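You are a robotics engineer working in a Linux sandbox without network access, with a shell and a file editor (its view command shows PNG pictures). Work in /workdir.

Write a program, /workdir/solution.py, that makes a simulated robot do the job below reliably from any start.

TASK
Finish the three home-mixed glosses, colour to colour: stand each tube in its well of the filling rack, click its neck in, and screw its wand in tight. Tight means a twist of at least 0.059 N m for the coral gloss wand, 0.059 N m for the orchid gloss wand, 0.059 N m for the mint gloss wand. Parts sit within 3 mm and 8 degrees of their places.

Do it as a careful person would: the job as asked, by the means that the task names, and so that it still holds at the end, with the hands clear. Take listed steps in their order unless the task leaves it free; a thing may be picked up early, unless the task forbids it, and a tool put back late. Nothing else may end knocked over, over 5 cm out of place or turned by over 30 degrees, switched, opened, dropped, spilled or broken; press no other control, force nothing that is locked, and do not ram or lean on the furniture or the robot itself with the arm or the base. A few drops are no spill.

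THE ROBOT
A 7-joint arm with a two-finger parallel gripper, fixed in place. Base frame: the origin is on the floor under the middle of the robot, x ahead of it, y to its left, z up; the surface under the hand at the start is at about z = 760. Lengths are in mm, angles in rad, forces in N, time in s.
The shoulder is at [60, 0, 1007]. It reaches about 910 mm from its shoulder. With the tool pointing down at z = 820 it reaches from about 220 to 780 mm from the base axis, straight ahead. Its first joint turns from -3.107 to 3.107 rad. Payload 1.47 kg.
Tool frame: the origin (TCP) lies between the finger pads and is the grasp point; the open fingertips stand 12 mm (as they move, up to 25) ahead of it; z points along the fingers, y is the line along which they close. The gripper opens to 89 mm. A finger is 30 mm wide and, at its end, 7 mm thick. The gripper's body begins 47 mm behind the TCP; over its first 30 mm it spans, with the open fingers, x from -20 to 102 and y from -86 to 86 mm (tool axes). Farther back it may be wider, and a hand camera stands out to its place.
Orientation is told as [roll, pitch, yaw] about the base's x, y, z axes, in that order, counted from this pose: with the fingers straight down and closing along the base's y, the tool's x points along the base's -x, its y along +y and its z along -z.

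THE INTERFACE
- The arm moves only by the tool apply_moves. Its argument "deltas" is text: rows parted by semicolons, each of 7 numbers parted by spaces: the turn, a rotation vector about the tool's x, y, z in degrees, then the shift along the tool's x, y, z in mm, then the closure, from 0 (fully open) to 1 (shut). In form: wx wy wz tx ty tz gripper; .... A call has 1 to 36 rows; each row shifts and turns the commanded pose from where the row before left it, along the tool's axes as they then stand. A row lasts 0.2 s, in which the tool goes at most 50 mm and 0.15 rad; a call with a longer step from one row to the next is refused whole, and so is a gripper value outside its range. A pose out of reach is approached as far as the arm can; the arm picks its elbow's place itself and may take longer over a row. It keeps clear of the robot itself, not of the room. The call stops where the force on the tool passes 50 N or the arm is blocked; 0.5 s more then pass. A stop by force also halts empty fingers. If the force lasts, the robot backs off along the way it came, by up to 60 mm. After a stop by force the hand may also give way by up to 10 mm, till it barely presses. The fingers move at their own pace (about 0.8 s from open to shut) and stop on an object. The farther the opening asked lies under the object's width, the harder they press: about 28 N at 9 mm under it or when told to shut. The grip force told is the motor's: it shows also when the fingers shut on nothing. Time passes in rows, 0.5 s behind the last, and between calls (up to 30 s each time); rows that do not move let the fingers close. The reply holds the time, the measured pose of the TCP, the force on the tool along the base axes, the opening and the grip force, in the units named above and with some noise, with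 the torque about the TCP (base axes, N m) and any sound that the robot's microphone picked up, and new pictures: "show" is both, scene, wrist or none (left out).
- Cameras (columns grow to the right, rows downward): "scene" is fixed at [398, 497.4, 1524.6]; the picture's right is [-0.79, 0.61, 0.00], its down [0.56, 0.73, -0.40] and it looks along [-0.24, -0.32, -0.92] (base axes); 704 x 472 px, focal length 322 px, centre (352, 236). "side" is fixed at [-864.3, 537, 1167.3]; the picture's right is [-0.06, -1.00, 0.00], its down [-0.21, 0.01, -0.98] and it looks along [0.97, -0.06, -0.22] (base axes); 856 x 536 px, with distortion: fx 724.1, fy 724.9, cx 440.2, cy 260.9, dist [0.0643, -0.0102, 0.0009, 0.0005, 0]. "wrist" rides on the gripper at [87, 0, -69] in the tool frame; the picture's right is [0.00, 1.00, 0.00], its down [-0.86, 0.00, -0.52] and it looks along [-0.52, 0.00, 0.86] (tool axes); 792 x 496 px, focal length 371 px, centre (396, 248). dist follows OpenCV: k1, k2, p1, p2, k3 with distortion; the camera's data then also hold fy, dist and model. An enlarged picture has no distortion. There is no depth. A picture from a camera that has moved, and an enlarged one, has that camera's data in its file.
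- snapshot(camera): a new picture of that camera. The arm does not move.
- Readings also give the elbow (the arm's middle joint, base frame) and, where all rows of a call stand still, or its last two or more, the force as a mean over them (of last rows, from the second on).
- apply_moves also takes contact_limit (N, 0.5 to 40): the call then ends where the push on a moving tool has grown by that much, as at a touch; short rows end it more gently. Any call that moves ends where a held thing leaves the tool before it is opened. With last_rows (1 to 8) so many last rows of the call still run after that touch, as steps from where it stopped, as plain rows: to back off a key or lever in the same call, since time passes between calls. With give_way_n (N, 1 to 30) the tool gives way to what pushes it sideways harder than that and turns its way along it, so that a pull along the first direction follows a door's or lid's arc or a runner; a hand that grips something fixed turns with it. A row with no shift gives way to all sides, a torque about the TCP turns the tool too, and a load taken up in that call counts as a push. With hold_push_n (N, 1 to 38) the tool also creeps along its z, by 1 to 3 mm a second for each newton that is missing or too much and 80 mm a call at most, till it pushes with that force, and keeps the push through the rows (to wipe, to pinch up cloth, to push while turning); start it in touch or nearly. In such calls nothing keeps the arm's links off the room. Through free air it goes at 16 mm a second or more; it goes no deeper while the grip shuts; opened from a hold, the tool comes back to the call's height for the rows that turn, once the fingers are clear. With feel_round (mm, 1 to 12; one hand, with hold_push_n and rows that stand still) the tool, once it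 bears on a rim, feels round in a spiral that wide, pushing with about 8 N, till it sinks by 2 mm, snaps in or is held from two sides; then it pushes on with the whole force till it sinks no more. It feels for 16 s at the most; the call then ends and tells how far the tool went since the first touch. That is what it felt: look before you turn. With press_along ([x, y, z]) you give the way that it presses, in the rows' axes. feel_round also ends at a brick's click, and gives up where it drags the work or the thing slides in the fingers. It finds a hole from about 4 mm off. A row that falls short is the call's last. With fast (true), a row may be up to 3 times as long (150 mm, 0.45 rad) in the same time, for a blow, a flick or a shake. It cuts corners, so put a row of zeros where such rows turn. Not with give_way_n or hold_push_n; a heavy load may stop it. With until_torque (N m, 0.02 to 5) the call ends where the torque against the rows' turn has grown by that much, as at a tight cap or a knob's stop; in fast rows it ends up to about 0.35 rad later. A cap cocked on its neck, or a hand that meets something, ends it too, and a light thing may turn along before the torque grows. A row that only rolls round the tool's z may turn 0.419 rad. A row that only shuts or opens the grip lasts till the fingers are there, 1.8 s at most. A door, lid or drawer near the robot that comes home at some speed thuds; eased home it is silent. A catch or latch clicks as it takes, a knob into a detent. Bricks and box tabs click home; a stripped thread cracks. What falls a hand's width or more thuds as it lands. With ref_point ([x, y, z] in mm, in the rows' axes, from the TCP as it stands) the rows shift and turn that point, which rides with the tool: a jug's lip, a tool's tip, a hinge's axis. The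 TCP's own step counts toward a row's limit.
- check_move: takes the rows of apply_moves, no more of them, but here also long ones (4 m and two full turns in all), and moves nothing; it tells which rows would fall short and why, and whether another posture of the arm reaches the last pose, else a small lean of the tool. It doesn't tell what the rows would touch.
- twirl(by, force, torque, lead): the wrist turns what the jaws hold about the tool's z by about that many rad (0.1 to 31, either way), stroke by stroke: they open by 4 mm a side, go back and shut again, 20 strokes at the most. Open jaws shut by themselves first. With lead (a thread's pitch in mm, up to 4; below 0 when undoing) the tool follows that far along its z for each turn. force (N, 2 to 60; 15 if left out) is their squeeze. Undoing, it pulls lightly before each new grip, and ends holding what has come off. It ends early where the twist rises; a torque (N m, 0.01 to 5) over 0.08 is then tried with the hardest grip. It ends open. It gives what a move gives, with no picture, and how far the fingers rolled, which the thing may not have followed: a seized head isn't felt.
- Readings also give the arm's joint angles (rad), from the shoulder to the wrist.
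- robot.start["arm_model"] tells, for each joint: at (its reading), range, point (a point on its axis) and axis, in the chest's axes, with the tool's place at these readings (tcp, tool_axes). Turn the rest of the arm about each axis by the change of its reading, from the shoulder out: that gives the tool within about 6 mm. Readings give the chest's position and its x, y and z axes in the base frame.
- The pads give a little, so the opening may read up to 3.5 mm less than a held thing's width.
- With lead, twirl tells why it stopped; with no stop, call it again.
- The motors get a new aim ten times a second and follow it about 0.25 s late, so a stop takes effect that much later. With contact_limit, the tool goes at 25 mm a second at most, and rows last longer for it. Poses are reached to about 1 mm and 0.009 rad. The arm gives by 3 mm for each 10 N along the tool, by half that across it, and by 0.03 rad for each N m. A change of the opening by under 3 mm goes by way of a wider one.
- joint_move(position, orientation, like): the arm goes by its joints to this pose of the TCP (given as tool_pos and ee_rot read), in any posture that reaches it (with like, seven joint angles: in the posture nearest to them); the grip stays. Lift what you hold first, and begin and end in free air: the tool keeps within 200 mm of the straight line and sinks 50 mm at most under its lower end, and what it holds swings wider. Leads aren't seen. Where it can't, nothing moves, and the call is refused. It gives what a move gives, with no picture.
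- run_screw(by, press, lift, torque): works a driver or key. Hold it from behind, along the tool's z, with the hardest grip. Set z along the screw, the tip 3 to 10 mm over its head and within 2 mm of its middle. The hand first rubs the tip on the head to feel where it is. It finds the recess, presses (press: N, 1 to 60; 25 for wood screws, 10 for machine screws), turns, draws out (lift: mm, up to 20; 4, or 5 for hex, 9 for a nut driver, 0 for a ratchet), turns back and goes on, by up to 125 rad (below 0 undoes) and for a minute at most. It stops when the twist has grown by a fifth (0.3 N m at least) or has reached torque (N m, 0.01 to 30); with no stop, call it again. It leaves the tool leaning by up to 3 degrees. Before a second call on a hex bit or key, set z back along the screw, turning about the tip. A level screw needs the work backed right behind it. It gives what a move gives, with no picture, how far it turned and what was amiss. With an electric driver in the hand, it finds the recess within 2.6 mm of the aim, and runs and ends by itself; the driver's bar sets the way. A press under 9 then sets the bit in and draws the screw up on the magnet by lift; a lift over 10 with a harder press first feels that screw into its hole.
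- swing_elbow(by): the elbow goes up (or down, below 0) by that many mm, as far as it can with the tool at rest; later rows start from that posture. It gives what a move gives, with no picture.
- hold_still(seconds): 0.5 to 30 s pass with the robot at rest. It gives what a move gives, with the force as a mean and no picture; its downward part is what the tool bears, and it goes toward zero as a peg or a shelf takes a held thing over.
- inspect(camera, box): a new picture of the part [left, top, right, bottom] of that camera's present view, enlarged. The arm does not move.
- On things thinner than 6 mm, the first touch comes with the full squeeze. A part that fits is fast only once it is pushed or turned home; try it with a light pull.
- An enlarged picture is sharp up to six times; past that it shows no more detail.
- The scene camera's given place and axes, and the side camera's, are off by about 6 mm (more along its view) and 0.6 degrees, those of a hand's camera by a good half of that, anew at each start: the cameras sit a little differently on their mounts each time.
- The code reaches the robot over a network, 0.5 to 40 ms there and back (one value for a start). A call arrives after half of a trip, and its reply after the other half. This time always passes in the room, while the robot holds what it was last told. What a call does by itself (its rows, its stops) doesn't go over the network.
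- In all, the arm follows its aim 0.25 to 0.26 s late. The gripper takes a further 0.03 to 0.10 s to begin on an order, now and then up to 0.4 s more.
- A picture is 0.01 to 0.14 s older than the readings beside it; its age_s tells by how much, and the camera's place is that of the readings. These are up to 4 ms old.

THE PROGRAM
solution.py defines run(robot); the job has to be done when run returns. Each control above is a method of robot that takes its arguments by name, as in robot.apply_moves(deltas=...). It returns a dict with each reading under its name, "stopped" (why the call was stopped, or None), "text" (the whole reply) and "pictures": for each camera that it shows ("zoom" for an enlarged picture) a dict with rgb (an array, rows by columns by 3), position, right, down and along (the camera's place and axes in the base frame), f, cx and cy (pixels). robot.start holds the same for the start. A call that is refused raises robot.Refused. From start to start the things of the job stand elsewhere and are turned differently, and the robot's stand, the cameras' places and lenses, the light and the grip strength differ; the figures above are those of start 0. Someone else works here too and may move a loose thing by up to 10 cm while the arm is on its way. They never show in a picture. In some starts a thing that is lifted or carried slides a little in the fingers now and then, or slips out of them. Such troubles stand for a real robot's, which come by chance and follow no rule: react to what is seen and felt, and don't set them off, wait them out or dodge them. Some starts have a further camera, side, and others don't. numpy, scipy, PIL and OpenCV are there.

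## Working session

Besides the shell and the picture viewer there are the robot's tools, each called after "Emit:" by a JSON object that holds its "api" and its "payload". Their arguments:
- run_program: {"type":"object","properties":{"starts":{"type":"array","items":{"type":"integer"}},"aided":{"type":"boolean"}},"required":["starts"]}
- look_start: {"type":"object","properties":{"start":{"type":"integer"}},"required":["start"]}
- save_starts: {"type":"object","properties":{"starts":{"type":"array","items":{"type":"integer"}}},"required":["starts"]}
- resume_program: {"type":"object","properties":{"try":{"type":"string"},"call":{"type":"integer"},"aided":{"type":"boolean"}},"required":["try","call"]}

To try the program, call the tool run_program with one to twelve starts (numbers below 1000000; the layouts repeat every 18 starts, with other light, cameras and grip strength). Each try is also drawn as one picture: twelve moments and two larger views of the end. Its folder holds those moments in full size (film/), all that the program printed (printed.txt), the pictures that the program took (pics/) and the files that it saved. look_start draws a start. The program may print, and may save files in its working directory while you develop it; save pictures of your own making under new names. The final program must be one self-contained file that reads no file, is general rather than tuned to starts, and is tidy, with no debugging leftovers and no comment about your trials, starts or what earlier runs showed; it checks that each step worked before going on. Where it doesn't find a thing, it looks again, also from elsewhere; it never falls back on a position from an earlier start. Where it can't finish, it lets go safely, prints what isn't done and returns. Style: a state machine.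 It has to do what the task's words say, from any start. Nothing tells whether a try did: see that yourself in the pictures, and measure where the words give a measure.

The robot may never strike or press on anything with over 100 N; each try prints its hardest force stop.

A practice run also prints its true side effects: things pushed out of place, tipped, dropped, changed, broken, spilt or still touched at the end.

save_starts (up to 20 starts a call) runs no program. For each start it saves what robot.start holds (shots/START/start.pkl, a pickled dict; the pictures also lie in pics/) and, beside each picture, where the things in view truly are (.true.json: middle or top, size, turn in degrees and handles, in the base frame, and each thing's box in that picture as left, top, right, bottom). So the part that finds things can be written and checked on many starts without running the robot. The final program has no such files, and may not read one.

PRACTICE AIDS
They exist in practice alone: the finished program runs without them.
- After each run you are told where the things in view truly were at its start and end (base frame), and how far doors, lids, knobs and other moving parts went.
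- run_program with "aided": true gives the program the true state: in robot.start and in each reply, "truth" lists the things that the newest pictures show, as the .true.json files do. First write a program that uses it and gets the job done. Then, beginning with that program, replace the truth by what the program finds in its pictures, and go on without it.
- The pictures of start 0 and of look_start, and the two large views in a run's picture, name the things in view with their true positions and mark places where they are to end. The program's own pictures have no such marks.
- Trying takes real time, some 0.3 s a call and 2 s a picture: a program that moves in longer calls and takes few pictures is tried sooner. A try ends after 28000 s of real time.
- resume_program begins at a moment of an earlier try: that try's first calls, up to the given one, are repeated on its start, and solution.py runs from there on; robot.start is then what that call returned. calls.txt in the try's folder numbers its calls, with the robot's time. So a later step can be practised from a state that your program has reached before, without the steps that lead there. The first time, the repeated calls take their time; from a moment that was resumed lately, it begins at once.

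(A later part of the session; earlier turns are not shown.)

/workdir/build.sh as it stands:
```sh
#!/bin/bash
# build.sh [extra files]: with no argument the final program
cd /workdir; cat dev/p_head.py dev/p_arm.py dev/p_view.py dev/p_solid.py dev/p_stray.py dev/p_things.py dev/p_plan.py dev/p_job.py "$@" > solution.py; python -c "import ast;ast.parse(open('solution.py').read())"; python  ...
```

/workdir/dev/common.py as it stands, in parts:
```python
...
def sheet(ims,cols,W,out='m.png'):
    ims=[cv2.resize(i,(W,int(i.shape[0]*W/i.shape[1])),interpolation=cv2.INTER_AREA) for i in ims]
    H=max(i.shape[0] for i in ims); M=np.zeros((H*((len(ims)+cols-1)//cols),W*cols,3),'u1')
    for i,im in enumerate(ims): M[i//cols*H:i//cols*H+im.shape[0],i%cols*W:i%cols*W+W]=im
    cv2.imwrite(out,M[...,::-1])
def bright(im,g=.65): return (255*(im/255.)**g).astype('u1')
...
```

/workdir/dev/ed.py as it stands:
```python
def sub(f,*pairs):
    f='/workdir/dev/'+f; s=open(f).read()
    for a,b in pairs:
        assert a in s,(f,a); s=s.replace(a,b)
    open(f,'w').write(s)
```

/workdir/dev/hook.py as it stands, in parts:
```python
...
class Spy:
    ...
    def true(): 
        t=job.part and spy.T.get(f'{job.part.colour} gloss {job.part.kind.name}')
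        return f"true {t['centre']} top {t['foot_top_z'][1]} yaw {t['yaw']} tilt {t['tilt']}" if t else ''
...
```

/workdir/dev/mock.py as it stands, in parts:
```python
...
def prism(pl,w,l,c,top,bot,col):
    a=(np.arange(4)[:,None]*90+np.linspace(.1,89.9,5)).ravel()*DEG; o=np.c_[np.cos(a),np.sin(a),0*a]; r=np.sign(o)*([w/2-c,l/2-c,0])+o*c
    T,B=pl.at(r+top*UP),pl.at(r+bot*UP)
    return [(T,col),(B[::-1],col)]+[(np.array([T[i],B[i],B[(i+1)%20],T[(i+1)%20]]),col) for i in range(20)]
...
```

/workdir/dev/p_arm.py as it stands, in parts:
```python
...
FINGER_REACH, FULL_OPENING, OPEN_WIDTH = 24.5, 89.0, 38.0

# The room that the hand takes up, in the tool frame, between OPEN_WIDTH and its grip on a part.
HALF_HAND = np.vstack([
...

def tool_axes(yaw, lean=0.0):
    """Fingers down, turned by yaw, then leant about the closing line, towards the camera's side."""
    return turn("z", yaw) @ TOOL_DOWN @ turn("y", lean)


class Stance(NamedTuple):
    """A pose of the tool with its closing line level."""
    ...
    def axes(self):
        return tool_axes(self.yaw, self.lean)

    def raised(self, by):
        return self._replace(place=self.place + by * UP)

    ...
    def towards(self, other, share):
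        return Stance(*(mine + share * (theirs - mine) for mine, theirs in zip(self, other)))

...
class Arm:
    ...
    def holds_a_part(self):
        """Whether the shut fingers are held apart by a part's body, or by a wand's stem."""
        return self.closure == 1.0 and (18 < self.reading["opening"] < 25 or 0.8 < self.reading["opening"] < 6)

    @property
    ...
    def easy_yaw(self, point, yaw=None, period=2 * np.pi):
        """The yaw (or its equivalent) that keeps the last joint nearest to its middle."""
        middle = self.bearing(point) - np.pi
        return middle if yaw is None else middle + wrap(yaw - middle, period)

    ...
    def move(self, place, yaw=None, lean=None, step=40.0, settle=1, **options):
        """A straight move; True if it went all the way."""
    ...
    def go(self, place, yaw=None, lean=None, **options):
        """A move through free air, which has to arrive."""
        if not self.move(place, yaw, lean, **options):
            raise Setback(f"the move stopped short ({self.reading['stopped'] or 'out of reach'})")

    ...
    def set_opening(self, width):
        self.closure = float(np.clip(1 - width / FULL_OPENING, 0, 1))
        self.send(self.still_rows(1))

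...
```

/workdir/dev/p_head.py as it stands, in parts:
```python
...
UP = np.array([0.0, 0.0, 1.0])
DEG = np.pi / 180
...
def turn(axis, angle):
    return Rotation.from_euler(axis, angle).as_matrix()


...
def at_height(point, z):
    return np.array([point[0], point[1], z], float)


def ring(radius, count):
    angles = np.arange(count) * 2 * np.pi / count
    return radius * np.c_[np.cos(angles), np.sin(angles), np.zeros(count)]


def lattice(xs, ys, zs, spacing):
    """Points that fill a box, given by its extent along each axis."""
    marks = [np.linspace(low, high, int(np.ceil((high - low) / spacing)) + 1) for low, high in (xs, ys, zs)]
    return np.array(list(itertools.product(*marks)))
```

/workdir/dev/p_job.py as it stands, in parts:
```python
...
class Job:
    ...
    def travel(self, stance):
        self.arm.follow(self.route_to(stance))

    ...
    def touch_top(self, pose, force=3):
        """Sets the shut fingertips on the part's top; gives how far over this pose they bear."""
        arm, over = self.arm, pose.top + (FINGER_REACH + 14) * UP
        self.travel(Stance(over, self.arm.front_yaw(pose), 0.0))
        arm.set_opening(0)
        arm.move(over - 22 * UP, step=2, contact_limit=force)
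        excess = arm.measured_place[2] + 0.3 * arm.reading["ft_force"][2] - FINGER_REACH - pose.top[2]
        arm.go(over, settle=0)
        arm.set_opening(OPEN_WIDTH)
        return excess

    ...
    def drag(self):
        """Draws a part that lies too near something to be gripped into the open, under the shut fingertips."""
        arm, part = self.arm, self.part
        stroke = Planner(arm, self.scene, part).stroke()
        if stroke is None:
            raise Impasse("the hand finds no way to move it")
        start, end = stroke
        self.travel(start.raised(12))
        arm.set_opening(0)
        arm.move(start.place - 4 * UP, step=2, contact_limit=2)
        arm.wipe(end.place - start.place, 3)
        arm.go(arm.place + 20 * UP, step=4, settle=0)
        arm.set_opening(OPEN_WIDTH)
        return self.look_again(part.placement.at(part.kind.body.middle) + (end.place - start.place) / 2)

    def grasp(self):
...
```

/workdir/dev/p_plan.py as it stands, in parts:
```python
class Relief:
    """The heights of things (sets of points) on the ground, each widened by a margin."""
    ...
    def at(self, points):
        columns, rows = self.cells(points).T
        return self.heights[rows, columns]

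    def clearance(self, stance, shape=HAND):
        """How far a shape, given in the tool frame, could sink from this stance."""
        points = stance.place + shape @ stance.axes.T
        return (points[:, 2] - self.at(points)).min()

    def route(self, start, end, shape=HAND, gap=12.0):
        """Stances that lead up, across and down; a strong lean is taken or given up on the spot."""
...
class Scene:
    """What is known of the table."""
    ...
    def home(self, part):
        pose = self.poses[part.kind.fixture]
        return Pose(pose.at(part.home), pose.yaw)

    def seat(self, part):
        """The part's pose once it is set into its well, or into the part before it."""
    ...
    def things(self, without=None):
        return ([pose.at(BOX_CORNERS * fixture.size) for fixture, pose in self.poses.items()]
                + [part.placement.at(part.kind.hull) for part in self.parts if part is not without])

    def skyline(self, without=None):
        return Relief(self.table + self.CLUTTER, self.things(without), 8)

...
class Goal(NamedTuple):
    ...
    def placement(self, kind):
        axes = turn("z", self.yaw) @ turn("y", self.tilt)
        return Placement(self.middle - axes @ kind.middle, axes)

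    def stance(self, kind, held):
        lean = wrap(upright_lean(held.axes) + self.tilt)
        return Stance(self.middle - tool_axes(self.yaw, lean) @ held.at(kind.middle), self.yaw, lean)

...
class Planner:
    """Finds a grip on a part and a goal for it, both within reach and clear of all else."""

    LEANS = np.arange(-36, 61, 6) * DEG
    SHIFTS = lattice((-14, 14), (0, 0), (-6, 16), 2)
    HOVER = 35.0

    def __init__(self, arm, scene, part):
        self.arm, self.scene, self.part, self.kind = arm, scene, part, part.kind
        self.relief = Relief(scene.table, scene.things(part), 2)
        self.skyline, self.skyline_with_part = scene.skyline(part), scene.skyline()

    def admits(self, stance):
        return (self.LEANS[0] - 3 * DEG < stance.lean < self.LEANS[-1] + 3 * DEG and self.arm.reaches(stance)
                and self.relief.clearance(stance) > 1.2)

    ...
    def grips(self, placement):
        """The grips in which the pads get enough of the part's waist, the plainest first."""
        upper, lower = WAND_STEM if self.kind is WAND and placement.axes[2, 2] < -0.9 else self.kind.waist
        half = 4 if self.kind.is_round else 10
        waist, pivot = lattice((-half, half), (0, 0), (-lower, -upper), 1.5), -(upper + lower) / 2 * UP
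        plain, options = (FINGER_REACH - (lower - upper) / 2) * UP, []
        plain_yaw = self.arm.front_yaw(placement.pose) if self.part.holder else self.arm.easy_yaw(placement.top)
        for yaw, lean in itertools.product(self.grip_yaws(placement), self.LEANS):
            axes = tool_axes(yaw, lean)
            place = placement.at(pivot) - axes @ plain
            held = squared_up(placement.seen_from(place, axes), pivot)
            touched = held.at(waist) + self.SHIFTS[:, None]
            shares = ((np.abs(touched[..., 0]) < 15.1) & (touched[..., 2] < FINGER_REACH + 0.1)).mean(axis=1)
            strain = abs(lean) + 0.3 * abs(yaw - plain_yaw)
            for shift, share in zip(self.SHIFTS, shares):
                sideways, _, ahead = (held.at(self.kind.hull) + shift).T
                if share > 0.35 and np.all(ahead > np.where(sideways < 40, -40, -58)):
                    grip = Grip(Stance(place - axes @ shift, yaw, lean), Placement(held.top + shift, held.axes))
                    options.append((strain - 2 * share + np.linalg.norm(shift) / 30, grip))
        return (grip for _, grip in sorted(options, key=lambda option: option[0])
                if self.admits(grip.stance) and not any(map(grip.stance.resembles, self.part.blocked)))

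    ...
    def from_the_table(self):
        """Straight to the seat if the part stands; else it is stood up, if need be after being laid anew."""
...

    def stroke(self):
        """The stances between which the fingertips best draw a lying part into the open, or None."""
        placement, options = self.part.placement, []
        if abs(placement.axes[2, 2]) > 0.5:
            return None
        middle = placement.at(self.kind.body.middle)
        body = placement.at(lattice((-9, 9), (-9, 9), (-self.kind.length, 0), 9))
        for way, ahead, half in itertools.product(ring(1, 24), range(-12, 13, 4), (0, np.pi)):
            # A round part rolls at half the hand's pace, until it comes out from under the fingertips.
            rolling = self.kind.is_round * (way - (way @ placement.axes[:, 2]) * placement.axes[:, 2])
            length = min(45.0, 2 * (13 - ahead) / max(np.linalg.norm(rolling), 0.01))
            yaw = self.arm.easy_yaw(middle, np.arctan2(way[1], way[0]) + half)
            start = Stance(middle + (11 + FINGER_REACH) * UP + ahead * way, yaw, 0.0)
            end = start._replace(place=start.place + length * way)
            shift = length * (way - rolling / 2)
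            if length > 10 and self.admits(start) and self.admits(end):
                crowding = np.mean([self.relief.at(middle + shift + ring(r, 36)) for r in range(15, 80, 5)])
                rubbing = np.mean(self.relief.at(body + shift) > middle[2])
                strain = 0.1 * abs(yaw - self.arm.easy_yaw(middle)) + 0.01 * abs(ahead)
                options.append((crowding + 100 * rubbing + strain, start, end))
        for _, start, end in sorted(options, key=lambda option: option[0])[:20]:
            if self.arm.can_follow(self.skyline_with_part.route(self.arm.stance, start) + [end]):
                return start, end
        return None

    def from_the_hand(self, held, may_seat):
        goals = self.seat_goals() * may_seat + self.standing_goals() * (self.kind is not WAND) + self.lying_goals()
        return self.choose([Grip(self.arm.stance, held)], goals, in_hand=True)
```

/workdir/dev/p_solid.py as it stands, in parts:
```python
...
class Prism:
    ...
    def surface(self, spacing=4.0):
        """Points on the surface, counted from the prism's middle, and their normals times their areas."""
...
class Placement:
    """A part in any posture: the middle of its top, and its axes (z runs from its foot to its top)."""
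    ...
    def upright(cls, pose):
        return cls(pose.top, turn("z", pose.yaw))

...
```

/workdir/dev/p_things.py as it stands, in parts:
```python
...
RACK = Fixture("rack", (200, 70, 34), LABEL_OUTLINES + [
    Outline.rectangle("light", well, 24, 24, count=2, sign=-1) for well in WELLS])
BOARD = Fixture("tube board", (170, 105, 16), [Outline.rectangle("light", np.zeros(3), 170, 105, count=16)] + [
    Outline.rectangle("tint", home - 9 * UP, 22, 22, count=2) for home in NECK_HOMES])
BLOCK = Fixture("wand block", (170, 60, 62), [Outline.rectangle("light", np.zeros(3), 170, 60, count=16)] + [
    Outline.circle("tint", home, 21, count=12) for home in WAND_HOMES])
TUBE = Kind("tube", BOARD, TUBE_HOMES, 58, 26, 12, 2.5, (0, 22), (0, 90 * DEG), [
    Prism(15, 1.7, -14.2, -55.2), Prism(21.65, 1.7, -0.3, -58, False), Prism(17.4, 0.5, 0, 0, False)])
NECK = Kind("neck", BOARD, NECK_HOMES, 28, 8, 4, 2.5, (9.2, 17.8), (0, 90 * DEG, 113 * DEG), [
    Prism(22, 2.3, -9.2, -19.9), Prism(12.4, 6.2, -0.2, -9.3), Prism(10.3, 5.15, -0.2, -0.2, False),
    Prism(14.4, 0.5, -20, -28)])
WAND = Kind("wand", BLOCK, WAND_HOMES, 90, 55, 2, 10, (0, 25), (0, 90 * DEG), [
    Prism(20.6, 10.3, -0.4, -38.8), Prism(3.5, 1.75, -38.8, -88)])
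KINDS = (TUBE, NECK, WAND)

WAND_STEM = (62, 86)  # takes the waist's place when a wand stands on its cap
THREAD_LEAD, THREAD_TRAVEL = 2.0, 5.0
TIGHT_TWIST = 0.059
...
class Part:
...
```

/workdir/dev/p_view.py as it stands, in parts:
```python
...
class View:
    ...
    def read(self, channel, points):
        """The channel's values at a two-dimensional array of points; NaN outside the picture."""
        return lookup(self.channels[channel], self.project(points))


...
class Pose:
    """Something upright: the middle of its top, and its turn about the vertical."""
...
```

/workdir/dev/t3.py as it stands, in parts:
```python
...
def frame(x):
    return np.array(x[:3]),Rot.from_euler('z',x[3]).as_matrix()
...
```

```bash
cd /workdir; ls runs/022_start183/pics | head -100 | tr '\n' ' '; cat runs/022_start183/printed.txt; cat dev/s5.py; cat dev/common.py
```

```text
000_scene.json 000_scene.png 000_side.json 000_side.png 000_wrist.json 000_wrist.png 005_wrist.json 005_wrist.png 010_zoom.json 010_zoom.png 015_zoom.json 015_zoom.png 019_zoom.json 019_zoom.png 024_zoom.json 024_zoom.png 028_zoom.json 028_zoom.png 034_zoom.json 034_zoom.png 040_zoom.json 040_zoom.png 044_zoom.json 044_zoom.png 049_zoom.json 049_zoom.png 054_zoom.json 054_zoom.png 059_zoom.json 059_zoom.png 072_wrist.json 072_wrist.png 075_zoom.json 075_zoom.png 086_zoom.json 086_zoom.png 097_zoom.json 097_zoom.png 112_zoom.json 112_zoom.png 117_zoom.json 117_zoom.png 121_zoom.json 121_zoom.png 126_zoom.json 126_zoom.png 130_zoom.json 130_zoom.png 135_wrist.json 135_wrist.png 139_zoom.json 139_zoom.png 144_zoom.json 144_zoom.png 149_zoom.json 149_zoom.png 153_zoom.json 153_zoom.png 159_zoom.json 159_zoom.png 163_zoom.json 163_zoom.png 168_zoom.json 168_zoom.png 172_zoom.json 172_zoom.png 176_zoom.json 176_zoom.png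 180_wrist.json 180_wrist.png 185_zoom.json 185_zoom.png 189_zoom.json 189_zoom.png 194_zoom.json 194_zoom.png 198_zoom.json 198_zoom.png 204_zoom.json 204_zoom.png 208_zoom.json 208_zoom.png 212_zoom.json 212_zoom.png 216_zoom.json 216_zoom.png 221_zoom.json 221_zoom.png 225_wrist.json 225_wrist.png 229_zoom.json 229_zoom.png 233_zoom.json 233_zoom.png 238_zoom.json 238_zoom.png 242_zoom.json 242_zoom.png 248_zoom.json 248_zoom.png carry, the orchid tube: the move stopped short (stopped in row 9: the held thing left the tool; the commanded pose is now the measured one)
drag, the orchid tube: the hand finds no way to move it
drag, the orchid tube: the hand finds no way to move it
drag, the orchid tube: the hand finds no way to move it
Not done: the orchid tube, the orchid neck, the orchid wand
exec(open('/workdir/dev/common.py').read())
import json
class A(Arm):
    def __init__(s): s.place=np.array([450.,400,1020]); s.yaw=-2.35; s.lean=0.; s.axes=tool_axes(s.yaw)
    def can_follow(s,r): return True
def scene_of(T):
    sc=Scene(); up=lambda t:Pose(at_height(t['centre'],t['foot_top_z'][1]),t['yaw']*DEG)
    sc.poses={RACK:up(T['filling rack']),BOARD:up(T['tube board']),BLOCK:up(T['wand block'])}; sc.slots=dict(coral=0,orchid=1,mint=2)
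    for K,top in((TUBE,32),(NECK,52)):
        for c,i in sc.slots.items(): sc.parts.append(Part(K,c,None,Placement.upright(Pose(sc.poses[RACK].at(WELLS[i])+top*UP,sc.poses[RACK].yaw)),RACK,done=True))
    return sc
if __name__=='__main__':
  T=L('runs/017_start3/1585*')['T']
  for nm,pl in (('lying',Placement(np.array([505.3,294.3,770.2]),turn('z',np.arctan2(.682,.731))@turn('y',np.pi/2))),('flip',Placement(np.array([464.3,305.3,760]),turn('x',np.pi))),('flip2',Placement(np.array([400.,305.3,760]),turn('x',np.pi)))):
    sc=scene_of(T); p=Part(WAND,'mint',None,pl,None); sc.parts.append(p); t=time.time(); P=Planner(A(),sc,p); r=P.from_the_table()
    print(nm,len(list(P.grips(pl))),r and (r[0].stance,r[1],r[1].stance(WAND,r[0].held).lean/DEG),time.time()-t)
import pickle,glob,time,sys
for _f in ('p_head','p_arm','p_view','p_solid','p_stray','p_things','p_plan'): exec(open(f'/workdir/dev/{_f}.py').read())
np.set_printoptions(precision=2,suppress=True,linewidth=170)
def L(p): return pickle.load(open(sorted(glob.glob(p))[0],'rb'))
def mk(d,m=np.zeros(6)):
    r=d['rep']; return View(d['pic'],np.array(r['tool_pos'],float),turn('xyz',r['ee_rot'])@TOOL_DOWN,m)
def draw(v,prisms,pl,im=None,c=(255,255,0),r=1):
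    im=v.rgb.astype('u1').copy() if im is None else im
    for u in v.project(pl.at(visible_edges(prisms,pl.local(v.place),1.5)[0])): cv2.circle(im,tuple(np.rint(u*8).astype(int).tolist()),8*r,c,-1,cv2.LINE_AA,3)
    return im
def sheet(ims,cols,W,out='m.png'):
    ims=[cv2.resize(i,(W,int(i.shape[0]*W/i.shape[1])),interpolation=cv2.INTER_AREA) for i in ims]
    H=max(i.shape[0] for i in ims); M=np.zeros((H*((len(ims)+cols-1)//cols),W*cols,3),'u1')
    for i,im in enumerate(ims): M[i//cols*H:i//cols*H+im.shape[0],i%cols*W:i%cols*W+W]=im
    cv2.imwrite(out,M[...,::-1])
def bright(im,g=.65): return (255*(im/255.)**g).astype('u1')
LEN=dict(tube=58,neck=28,wand=90)
```

View /workdir/runs/022_start183/film.png

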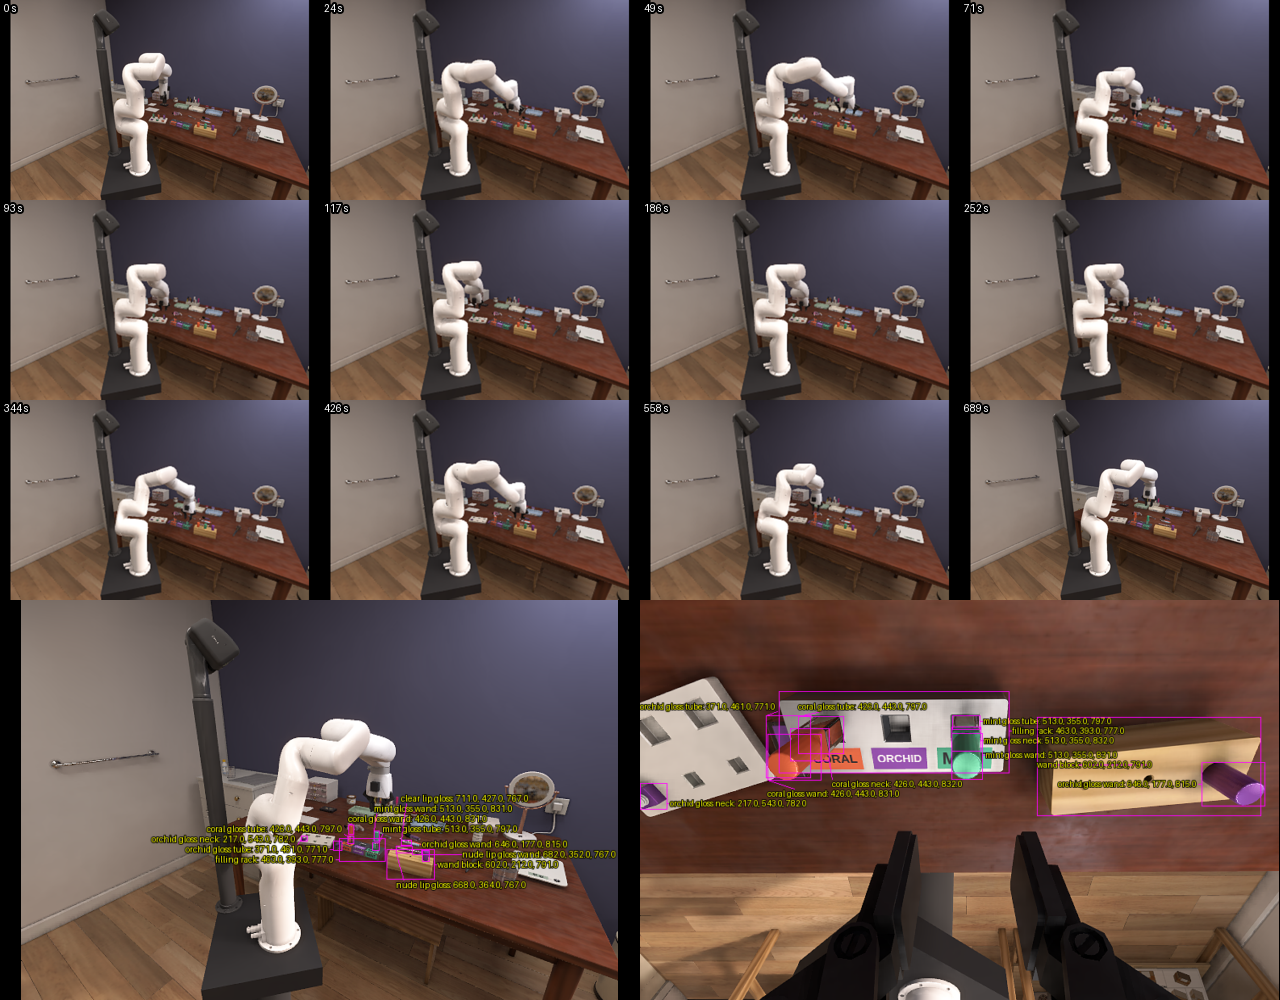

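```bash
cd /workdir; python - <<'E'
exec(open('/workdir/dev/common.py').read())
ims=[bright(cv2.imread(f'runs/022_start183/pics/{n}.png')[...,::-1]) for n in ('139_zoom','144_zoom','149_zoom','153_zoom')]
sheet(ims,2,560)
E
cat runs/022_start183/pics/139_zoom.json | head -c 700
```

```text
{"position": [378.8, 462.3, 1006.1], "right": [0.8269, -0.5623, -0.0056], "down": [-0.5554, -0.8182, 0.1486], "along": [-0.0882, -0.1198, -0.9888], "f": 774.7, "cx": 395.0, "cy": 372.3, "age_s": 0.014}
```

View /workdir/m.png

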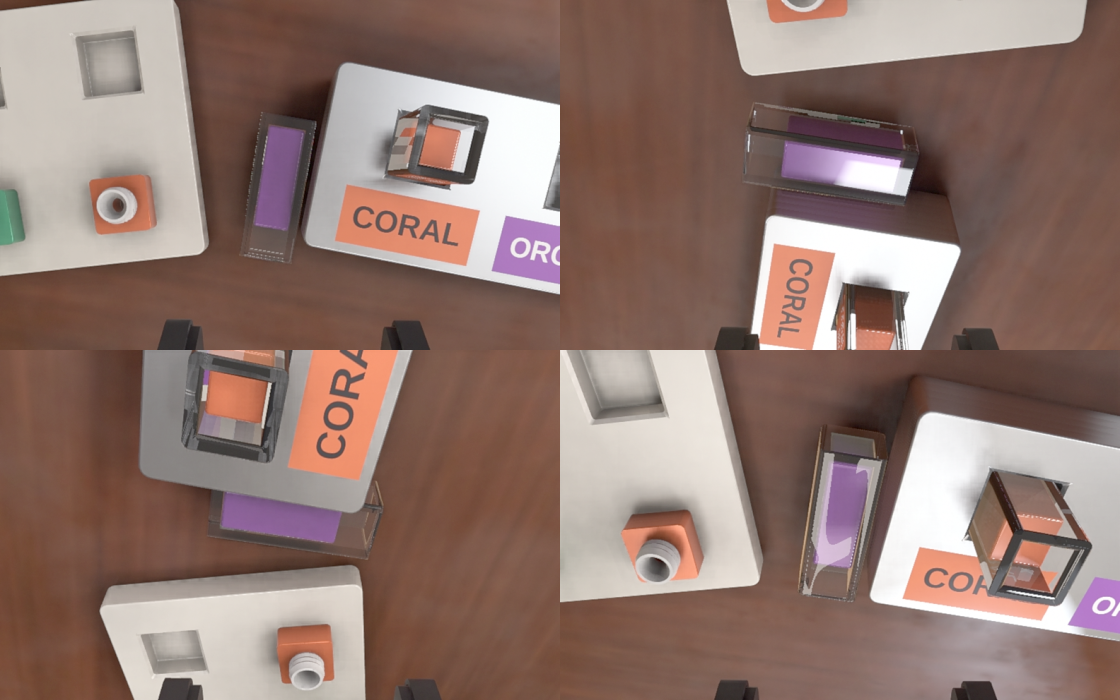

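```bash
cd /workdir; nproc; ls shots | tr '\n' ' '; cat > dev/cov.py <<'E'
"""How many resting places of a fallen part does the planner get it out of?"""
exec(open('/workdir/dev/common.py').read())
import json,os,collections,multiprocessing as mp
class A(Arm):
    def __init__(s): s.place=np.array([450.,400,1020]); s.yaw=-2.35; s.lean=0.; s.axes=tool_axes(s.yaw)
    def can_follow(s,r): return True
def layout(n):
    T={t['name']:t for f in glob.glob(f'/workdir/shots/{n}/pics/*.true.json') for t in json.load(open(f))['things']}
    up=lambda t:Pose(at_height(t['centre'],t['foot_top_z'][1]),t['yaw']*DEG)
    try:
        m=up(T['mint gloss wand']); return {RACK:up(T['filling rack']),BOARD:up(T['tube board']),BLOCK:Pose(m.top-38*UP,m.yaw)}
    except KeyError: return None
LAY=[l for l in map(layout,sorted(os.listdir('/workdir/shots'))) if l]
def make(seed):
    g=np.random.default_rng(seed); sc=Scene(); sc.poses=dict(LAY[g.integers(len(LAY))]); sc.slots=dict(coral=0,orchid=1,mint=2); k=seed%9; order={TUBE:(1,2,0),NECK:(2,0,1),WAND:(0,2,1)}
    for i,(K,c) in enumerate(itertools.product(KINDS,sc.slots)):
        p=Part(K,c,K.homes[order[K][sc.slots[c]]],None,K.fixture); p.placement=Placement.upright(sc.home(p))
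        if i==k: me=p; a,b=p.placement.top,sc.seat(p).top
        if i<k: p.placement=Placement.upright(sc.seat(p)); p.done=True; p.holder=RACK
        sc.parts.append(p)
    K=me.kind; me.holder=None; R=Relief(760,sc.things(me),0)
    while 1:
        tilt=g.choice([90,0,180],p={TUBE:[.8,.15,.05],NECK:[.6,.25,.15],WAND:[1,0,0]}[K]); axes=turn('z',g.uniform(0,7))@turn('y',tilt*DEG)
        mid=a+(b-a)*g.uniform()+g.normal(size=3)*30
        pts=np.vstack([lattice((-q.width/2,q.width/2),(-q.width/2,q.width/2),(q.bottom,q.top),3) for q in K.prisms]); rel=(pts-K.middle)@axes.T
        for r in range(0,40,2):
            for o in g.permutation(ring(r,12)):
                h=R.at(mid+o+rel)
                if np.ptp(h)<1 and h[0]<800 or (r==0 and h.max()<800 and np.mean(h==h.max())>.75):
                    m=at_height(mid+o,h.max()-rel[:,2].min()); me.placement=Placement(m-axes@K.middle,axes); return sc,me,tilt,h.max()
def case(seed):
    sc,me,tilt,h=make(seed); first=me.placement; out='none'
    for n in range(4):
        P=Planner(A(),sc,me)
        if (P.from_the_table() if FULL else next(P.grips(me.placement),None)): out=f'grip after {n}'; break
        s=P.stroke()
        if s is None: out=f'stuck after {n}'; break
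        d=s[1].place-s[0].place; ax=me.placement.axes[:,2]; d=d-me.kind.is_round*(d-(d@ax)*ax)/2
        R=Relief(760,sc.things(me),0); K=me.kind; pts=me.placement.at(np.vstack([lattice((-q.width/2+1.5,q.width/2-1.5),(-q.width/2+1.5,q.width/2-1.5),(q.bottom,q.top),3) for q in K.prisms]))
        f=0
        while f<1 and (R.at(pts+(f+.05)*d)<pts[:,2]+1).all(): f+=.05
        low=(pts[:,2].min()-1.5)-R.at(pts+f*d).max()
        me.placement=Placement(me.placement.top+f*d-(low if low>5 else 0)*UP,me.placement.axes)
    return seed,me.kind.name,tilt,h,out
FULL='full' in sys.argv
if __name__=='__main__':
    cv2.setNumThreads(1); t=time.time()
    with mp.Pool(int(os.environ.get('J',4))) as p: res=p.map(case,range(int(sys.argv[1])),1)
    for k in('tube','neck','wand'): print(k,sorted(collections.Counter(r[4] for r in res if r[1]==k).items()))
    print([(r[0],r[1],int(r[2]),int(r[3]),r[4][:5]) for r in res if not r[4].startswith('grip')]); print(len(LAY),time.time()-t)
E
OMP_NUM_THREADS=1 OPENBLAS_NUM_THREADS=1 timeout 550 python dev/cov.py 180
```

```text
2
0 1 10 11 12 13 14 15 16 17 2 3 4 5 6 7 8 9 tube [('grip after 0', 45), ('grip after 1', 11), ('grip after 2', 2), ('none', 1), ('stuck after 0', 1)]
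neck [('grip after 0', 51), ('grip after 1', 4), ('stuck after 0', 5)]
wand [('grip after 0', 33), ('grip after 1', 10), ('grip after 2', 8), ('grip after 3', 2), ('none', 1), ('stuck after 0', 5), ('stuck after 2', 1)]
[(5, 'neck', 0, 760, 'stuck'), (14, 'neck', 90, 794, 'stuck'), (51, 'wand', 90, 760, 'stuck'), (61, 'wand', 90, 760, 'stuck'), (68, 'neck', 0, 794, 'stuck'), (99, 'tube', 90, 760, 'stuck'), (106, 'wand', 90, 760, 'none'), (120, 'neck', 90, 794, 'stuck'), (129, 'neck', 90, 794, 'stuck'), (136, 'tube', 90, 760, 'none'), (142, 'wand', 90, 760, 'stuck'), (159, 'wand', 90, 760, 'stuck'), (169, 'wand', 90, 760, 'stuck'), (178, 'wand', 90, 760, 'stuck')]
10 281.8414578437805
```

```bash
cd /workdir; mkdir -p bak; cp solution.py bak/sol_022.py; cp -r dev bak/dev_022; python - <<'E'
exec(open('/workdir/dev/ed.py').read())
s=open('/workdir/dev/p_arm.py').read()
a=s.index('# The room that the hand takes up'); b=s.index('def tool_axes')
s=s[:a]+'''
def hand_shape(narrowest, widest):
    """Points that fill the room which the hand takes up between two openings, in the tool frame."""
    inner, outer = narrowest / 2, widest / 2
    half = np.vstack([
        lattice((-15, 15), (inner, outer + 7), (-19, FINGER_REACH), 8),     # pad
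        lattice((-8, 8), (outer + 7, outer + 14), (-19, 16), 8),            # back of the finger
        lattice((-15, 15), (inner, outer + 20), (-47, -19), 15),            # knuckle
        lattice((-7, 7), (outer + 20, outer + 31), (-36, -25), 6),          # outer link, lower end
        lattice((-7, 7), (outer + 31, outer / 2 + 62.5), (-70, -34), 12),   # outer link
        lattice((-27, 27), (0, 53), (-100, -47), 18),                       # palm
        lattice((-42, 42), (0, 54), (-250, -100), 22),                      # wrist
        lattice((-60, -35), (0, 18), (-126, -85), 18),                      # housing on the back
        lattice((75, 112), (0, 15), (-103, -64), 15)])                      # camera
    return np.vstack([half, half * [1, -1, 1]])


HAND, SHUT_HAND = hand_shape(22, OPEN_WIDTH), hand_shape(0, 0)


'''+s[b:]
s=s.replace('''        """Whether the shut fingers are held apart by a part's body, or by a wand's stem."""
        return self.closure == 1.0 and (18 < self.reading["opening"] < 25 or 0.8 < self.reading["opening"] < 6)
''','''        return self.closure == 1.0 and 18 < self.reading["opening"] < 25
''')
open('/workdir/dev/p_arm.py','w').write(s)
sub('p_things.py',('''WAND_STEM = (62, 86)  # takes the waist's place when a wand stands on its cap
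''',''))
s=open('/workdir/dev/p_plan.py').read()
a=s.index('    def stroke(self)'); b=s.index('    def from_the_hand')
s=s[:a]+'''    def strokes(self):
        """The ways to draw the part along under the shut fingertips: cost, first and last stance."""
        placement, kind = self.part.placement, self.kind
        middle, axis = placement.at(kind.body.middle), placement.axes[:, 2]
        depth, level = -kind.body.middle[2], np.hypot(*axis[:2])
        rise = 1 / max(level / 11, axis[2] / depth, axis[2] / (depth - kind.length))
        spots = [middle + (rise + FINGER_REACH) * UP + k * depth * axis for k in ((0, -0.6, 0.6) if level > 0.9 else [0])]
        body = placement.at(lattice((-9, 9), (-9, 9), (-kind.length, 0), 9))
        for way, quarter, ahead in itertools.product(ring(1, 24), range(4), np.linspace(-1, 1, 7)):
            half_length, half_width = (5, 12) if quarter % 2 else (12, 5)
            # A round part rolls at half the hand's pace, until it comes out from under the fingertips.
            rolling = kind.is_round * level * (way - (way @ axis) * axis)
            length = min(45.0, 2 * (3 + half_length * (1 - ahead)) / max(np.linalg.norm(rolling), 0.01))
            shift = length * (way - rolling / 2)
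            yaw = self.arm.easy_yaw(middle, np.arctan2(way[1], way[0]) + quarter * np.pi / 2)
            crowding = self.relief.at(middle + shift + self.SURROUNDINGS).mean()
            rubbing = np.mean(self.relief.at(body + shift) > middle[2])
            for spot, aside in itertools.product(spots, (0, -0.5, 0.5, -1, 1)):
                place = spot + ahead * half_length * way + aside * half_width * np.cross(UP, way)
                strain = 0.1 * abs(yaw - self.arm.easy_yaw(middle)) + 0.04 * np.linalg.norm(place - spots[0])
                yield crowding + 100 * rubbing + strain, Stance(place, yaw, 0.0), Stance(place + length * way, yaw, 0.0)

    def stroke(self):
        """The stances between which the part is best drawn into the open, or None."""
        free = ((start, end) for _, start, end in sorted(self.strokes(), key=lambda option: option[0])
                if all(self.admits(start.towards(end, share), SHUT_HAND) for share in (0, 0.5, 1)))
        for start, end in itertools.islice(free, 60):
            if self.arm.can_follow(self.skyline_with_part.route(self.arm.stance, start) + [end]):
                return start, end
        return None

'''+s[b:]
open('/workdir/dev/p_plan.py','w').write(s)
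sub('p_plan.py',
('''    def admits(self, stance):''','''    def admits(self, stance, shape=HAND):'''),
('''self.relief.clearance(stance) > 1.2''','''self.relief.clearance(stance, shape) > 1.2'''),
('''    HOVER = 35.0
''','''    SURROUNDINGS = np.vstack([ring(radius, 36) for radius in range(15, 80, 5)])
    HOVER = 35.0
'''),
('''        upper, lower = WAND_STEM if self.kind is WAND and placement.axes[2, 2] < -0.9 else self.kind.waist
''','''        upper, lower = self.kind.waist
'''))
sub('p_job.py',
('''        self.travel(start.raised(12))
        arm.set_opening(0)
        arm.move(start.place - 4 * UP, step=2, contact_limit=2)
''','''        arm.set_opening(0)
        self.travel(start.raised(12))
        arm.move(start.place - 4 * UP, step=2, contact_limit=2)
'''),
('''        arm.go(arm.place + 20 * UP, step=4, settle=0)
        arm.set_opening(OPEN_WIDTH)
''','''        arm.go(arm.place + 20 * UP, step=4, settle=0)
        arm.go(arm.place + max(0, 12 - self.scene.skyline().clearance(arm.stance)) * UP, settle=0)
        arm.set_opening(OPEN_WIDTH)
'''))
E
./build.sh; J=2 OMP_NUM_THREADS=1 OPENBLAS_NUM_THREADS=1 timeout 570 python dev/cov.py 180
```

```text
1571 solution.py
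tube [('grip after 0', 45), ('grip after 1', 13), ('grip after 2', 1), ('none', 1)]
neck [('grip after 0', 51), ('grip after 1', 8), ('grip after 2', 1)]
wand [('grip after 0', 33), ('grip after 1', 21), ('grip after 2', 4), ('none', 2)]
[(53, 'wand', 90, 794, 'none'), (99, 'tube', 90, 760, 'none'), (178, 'wand', 90, 760, 'none')]
10 324.3746747970581
```

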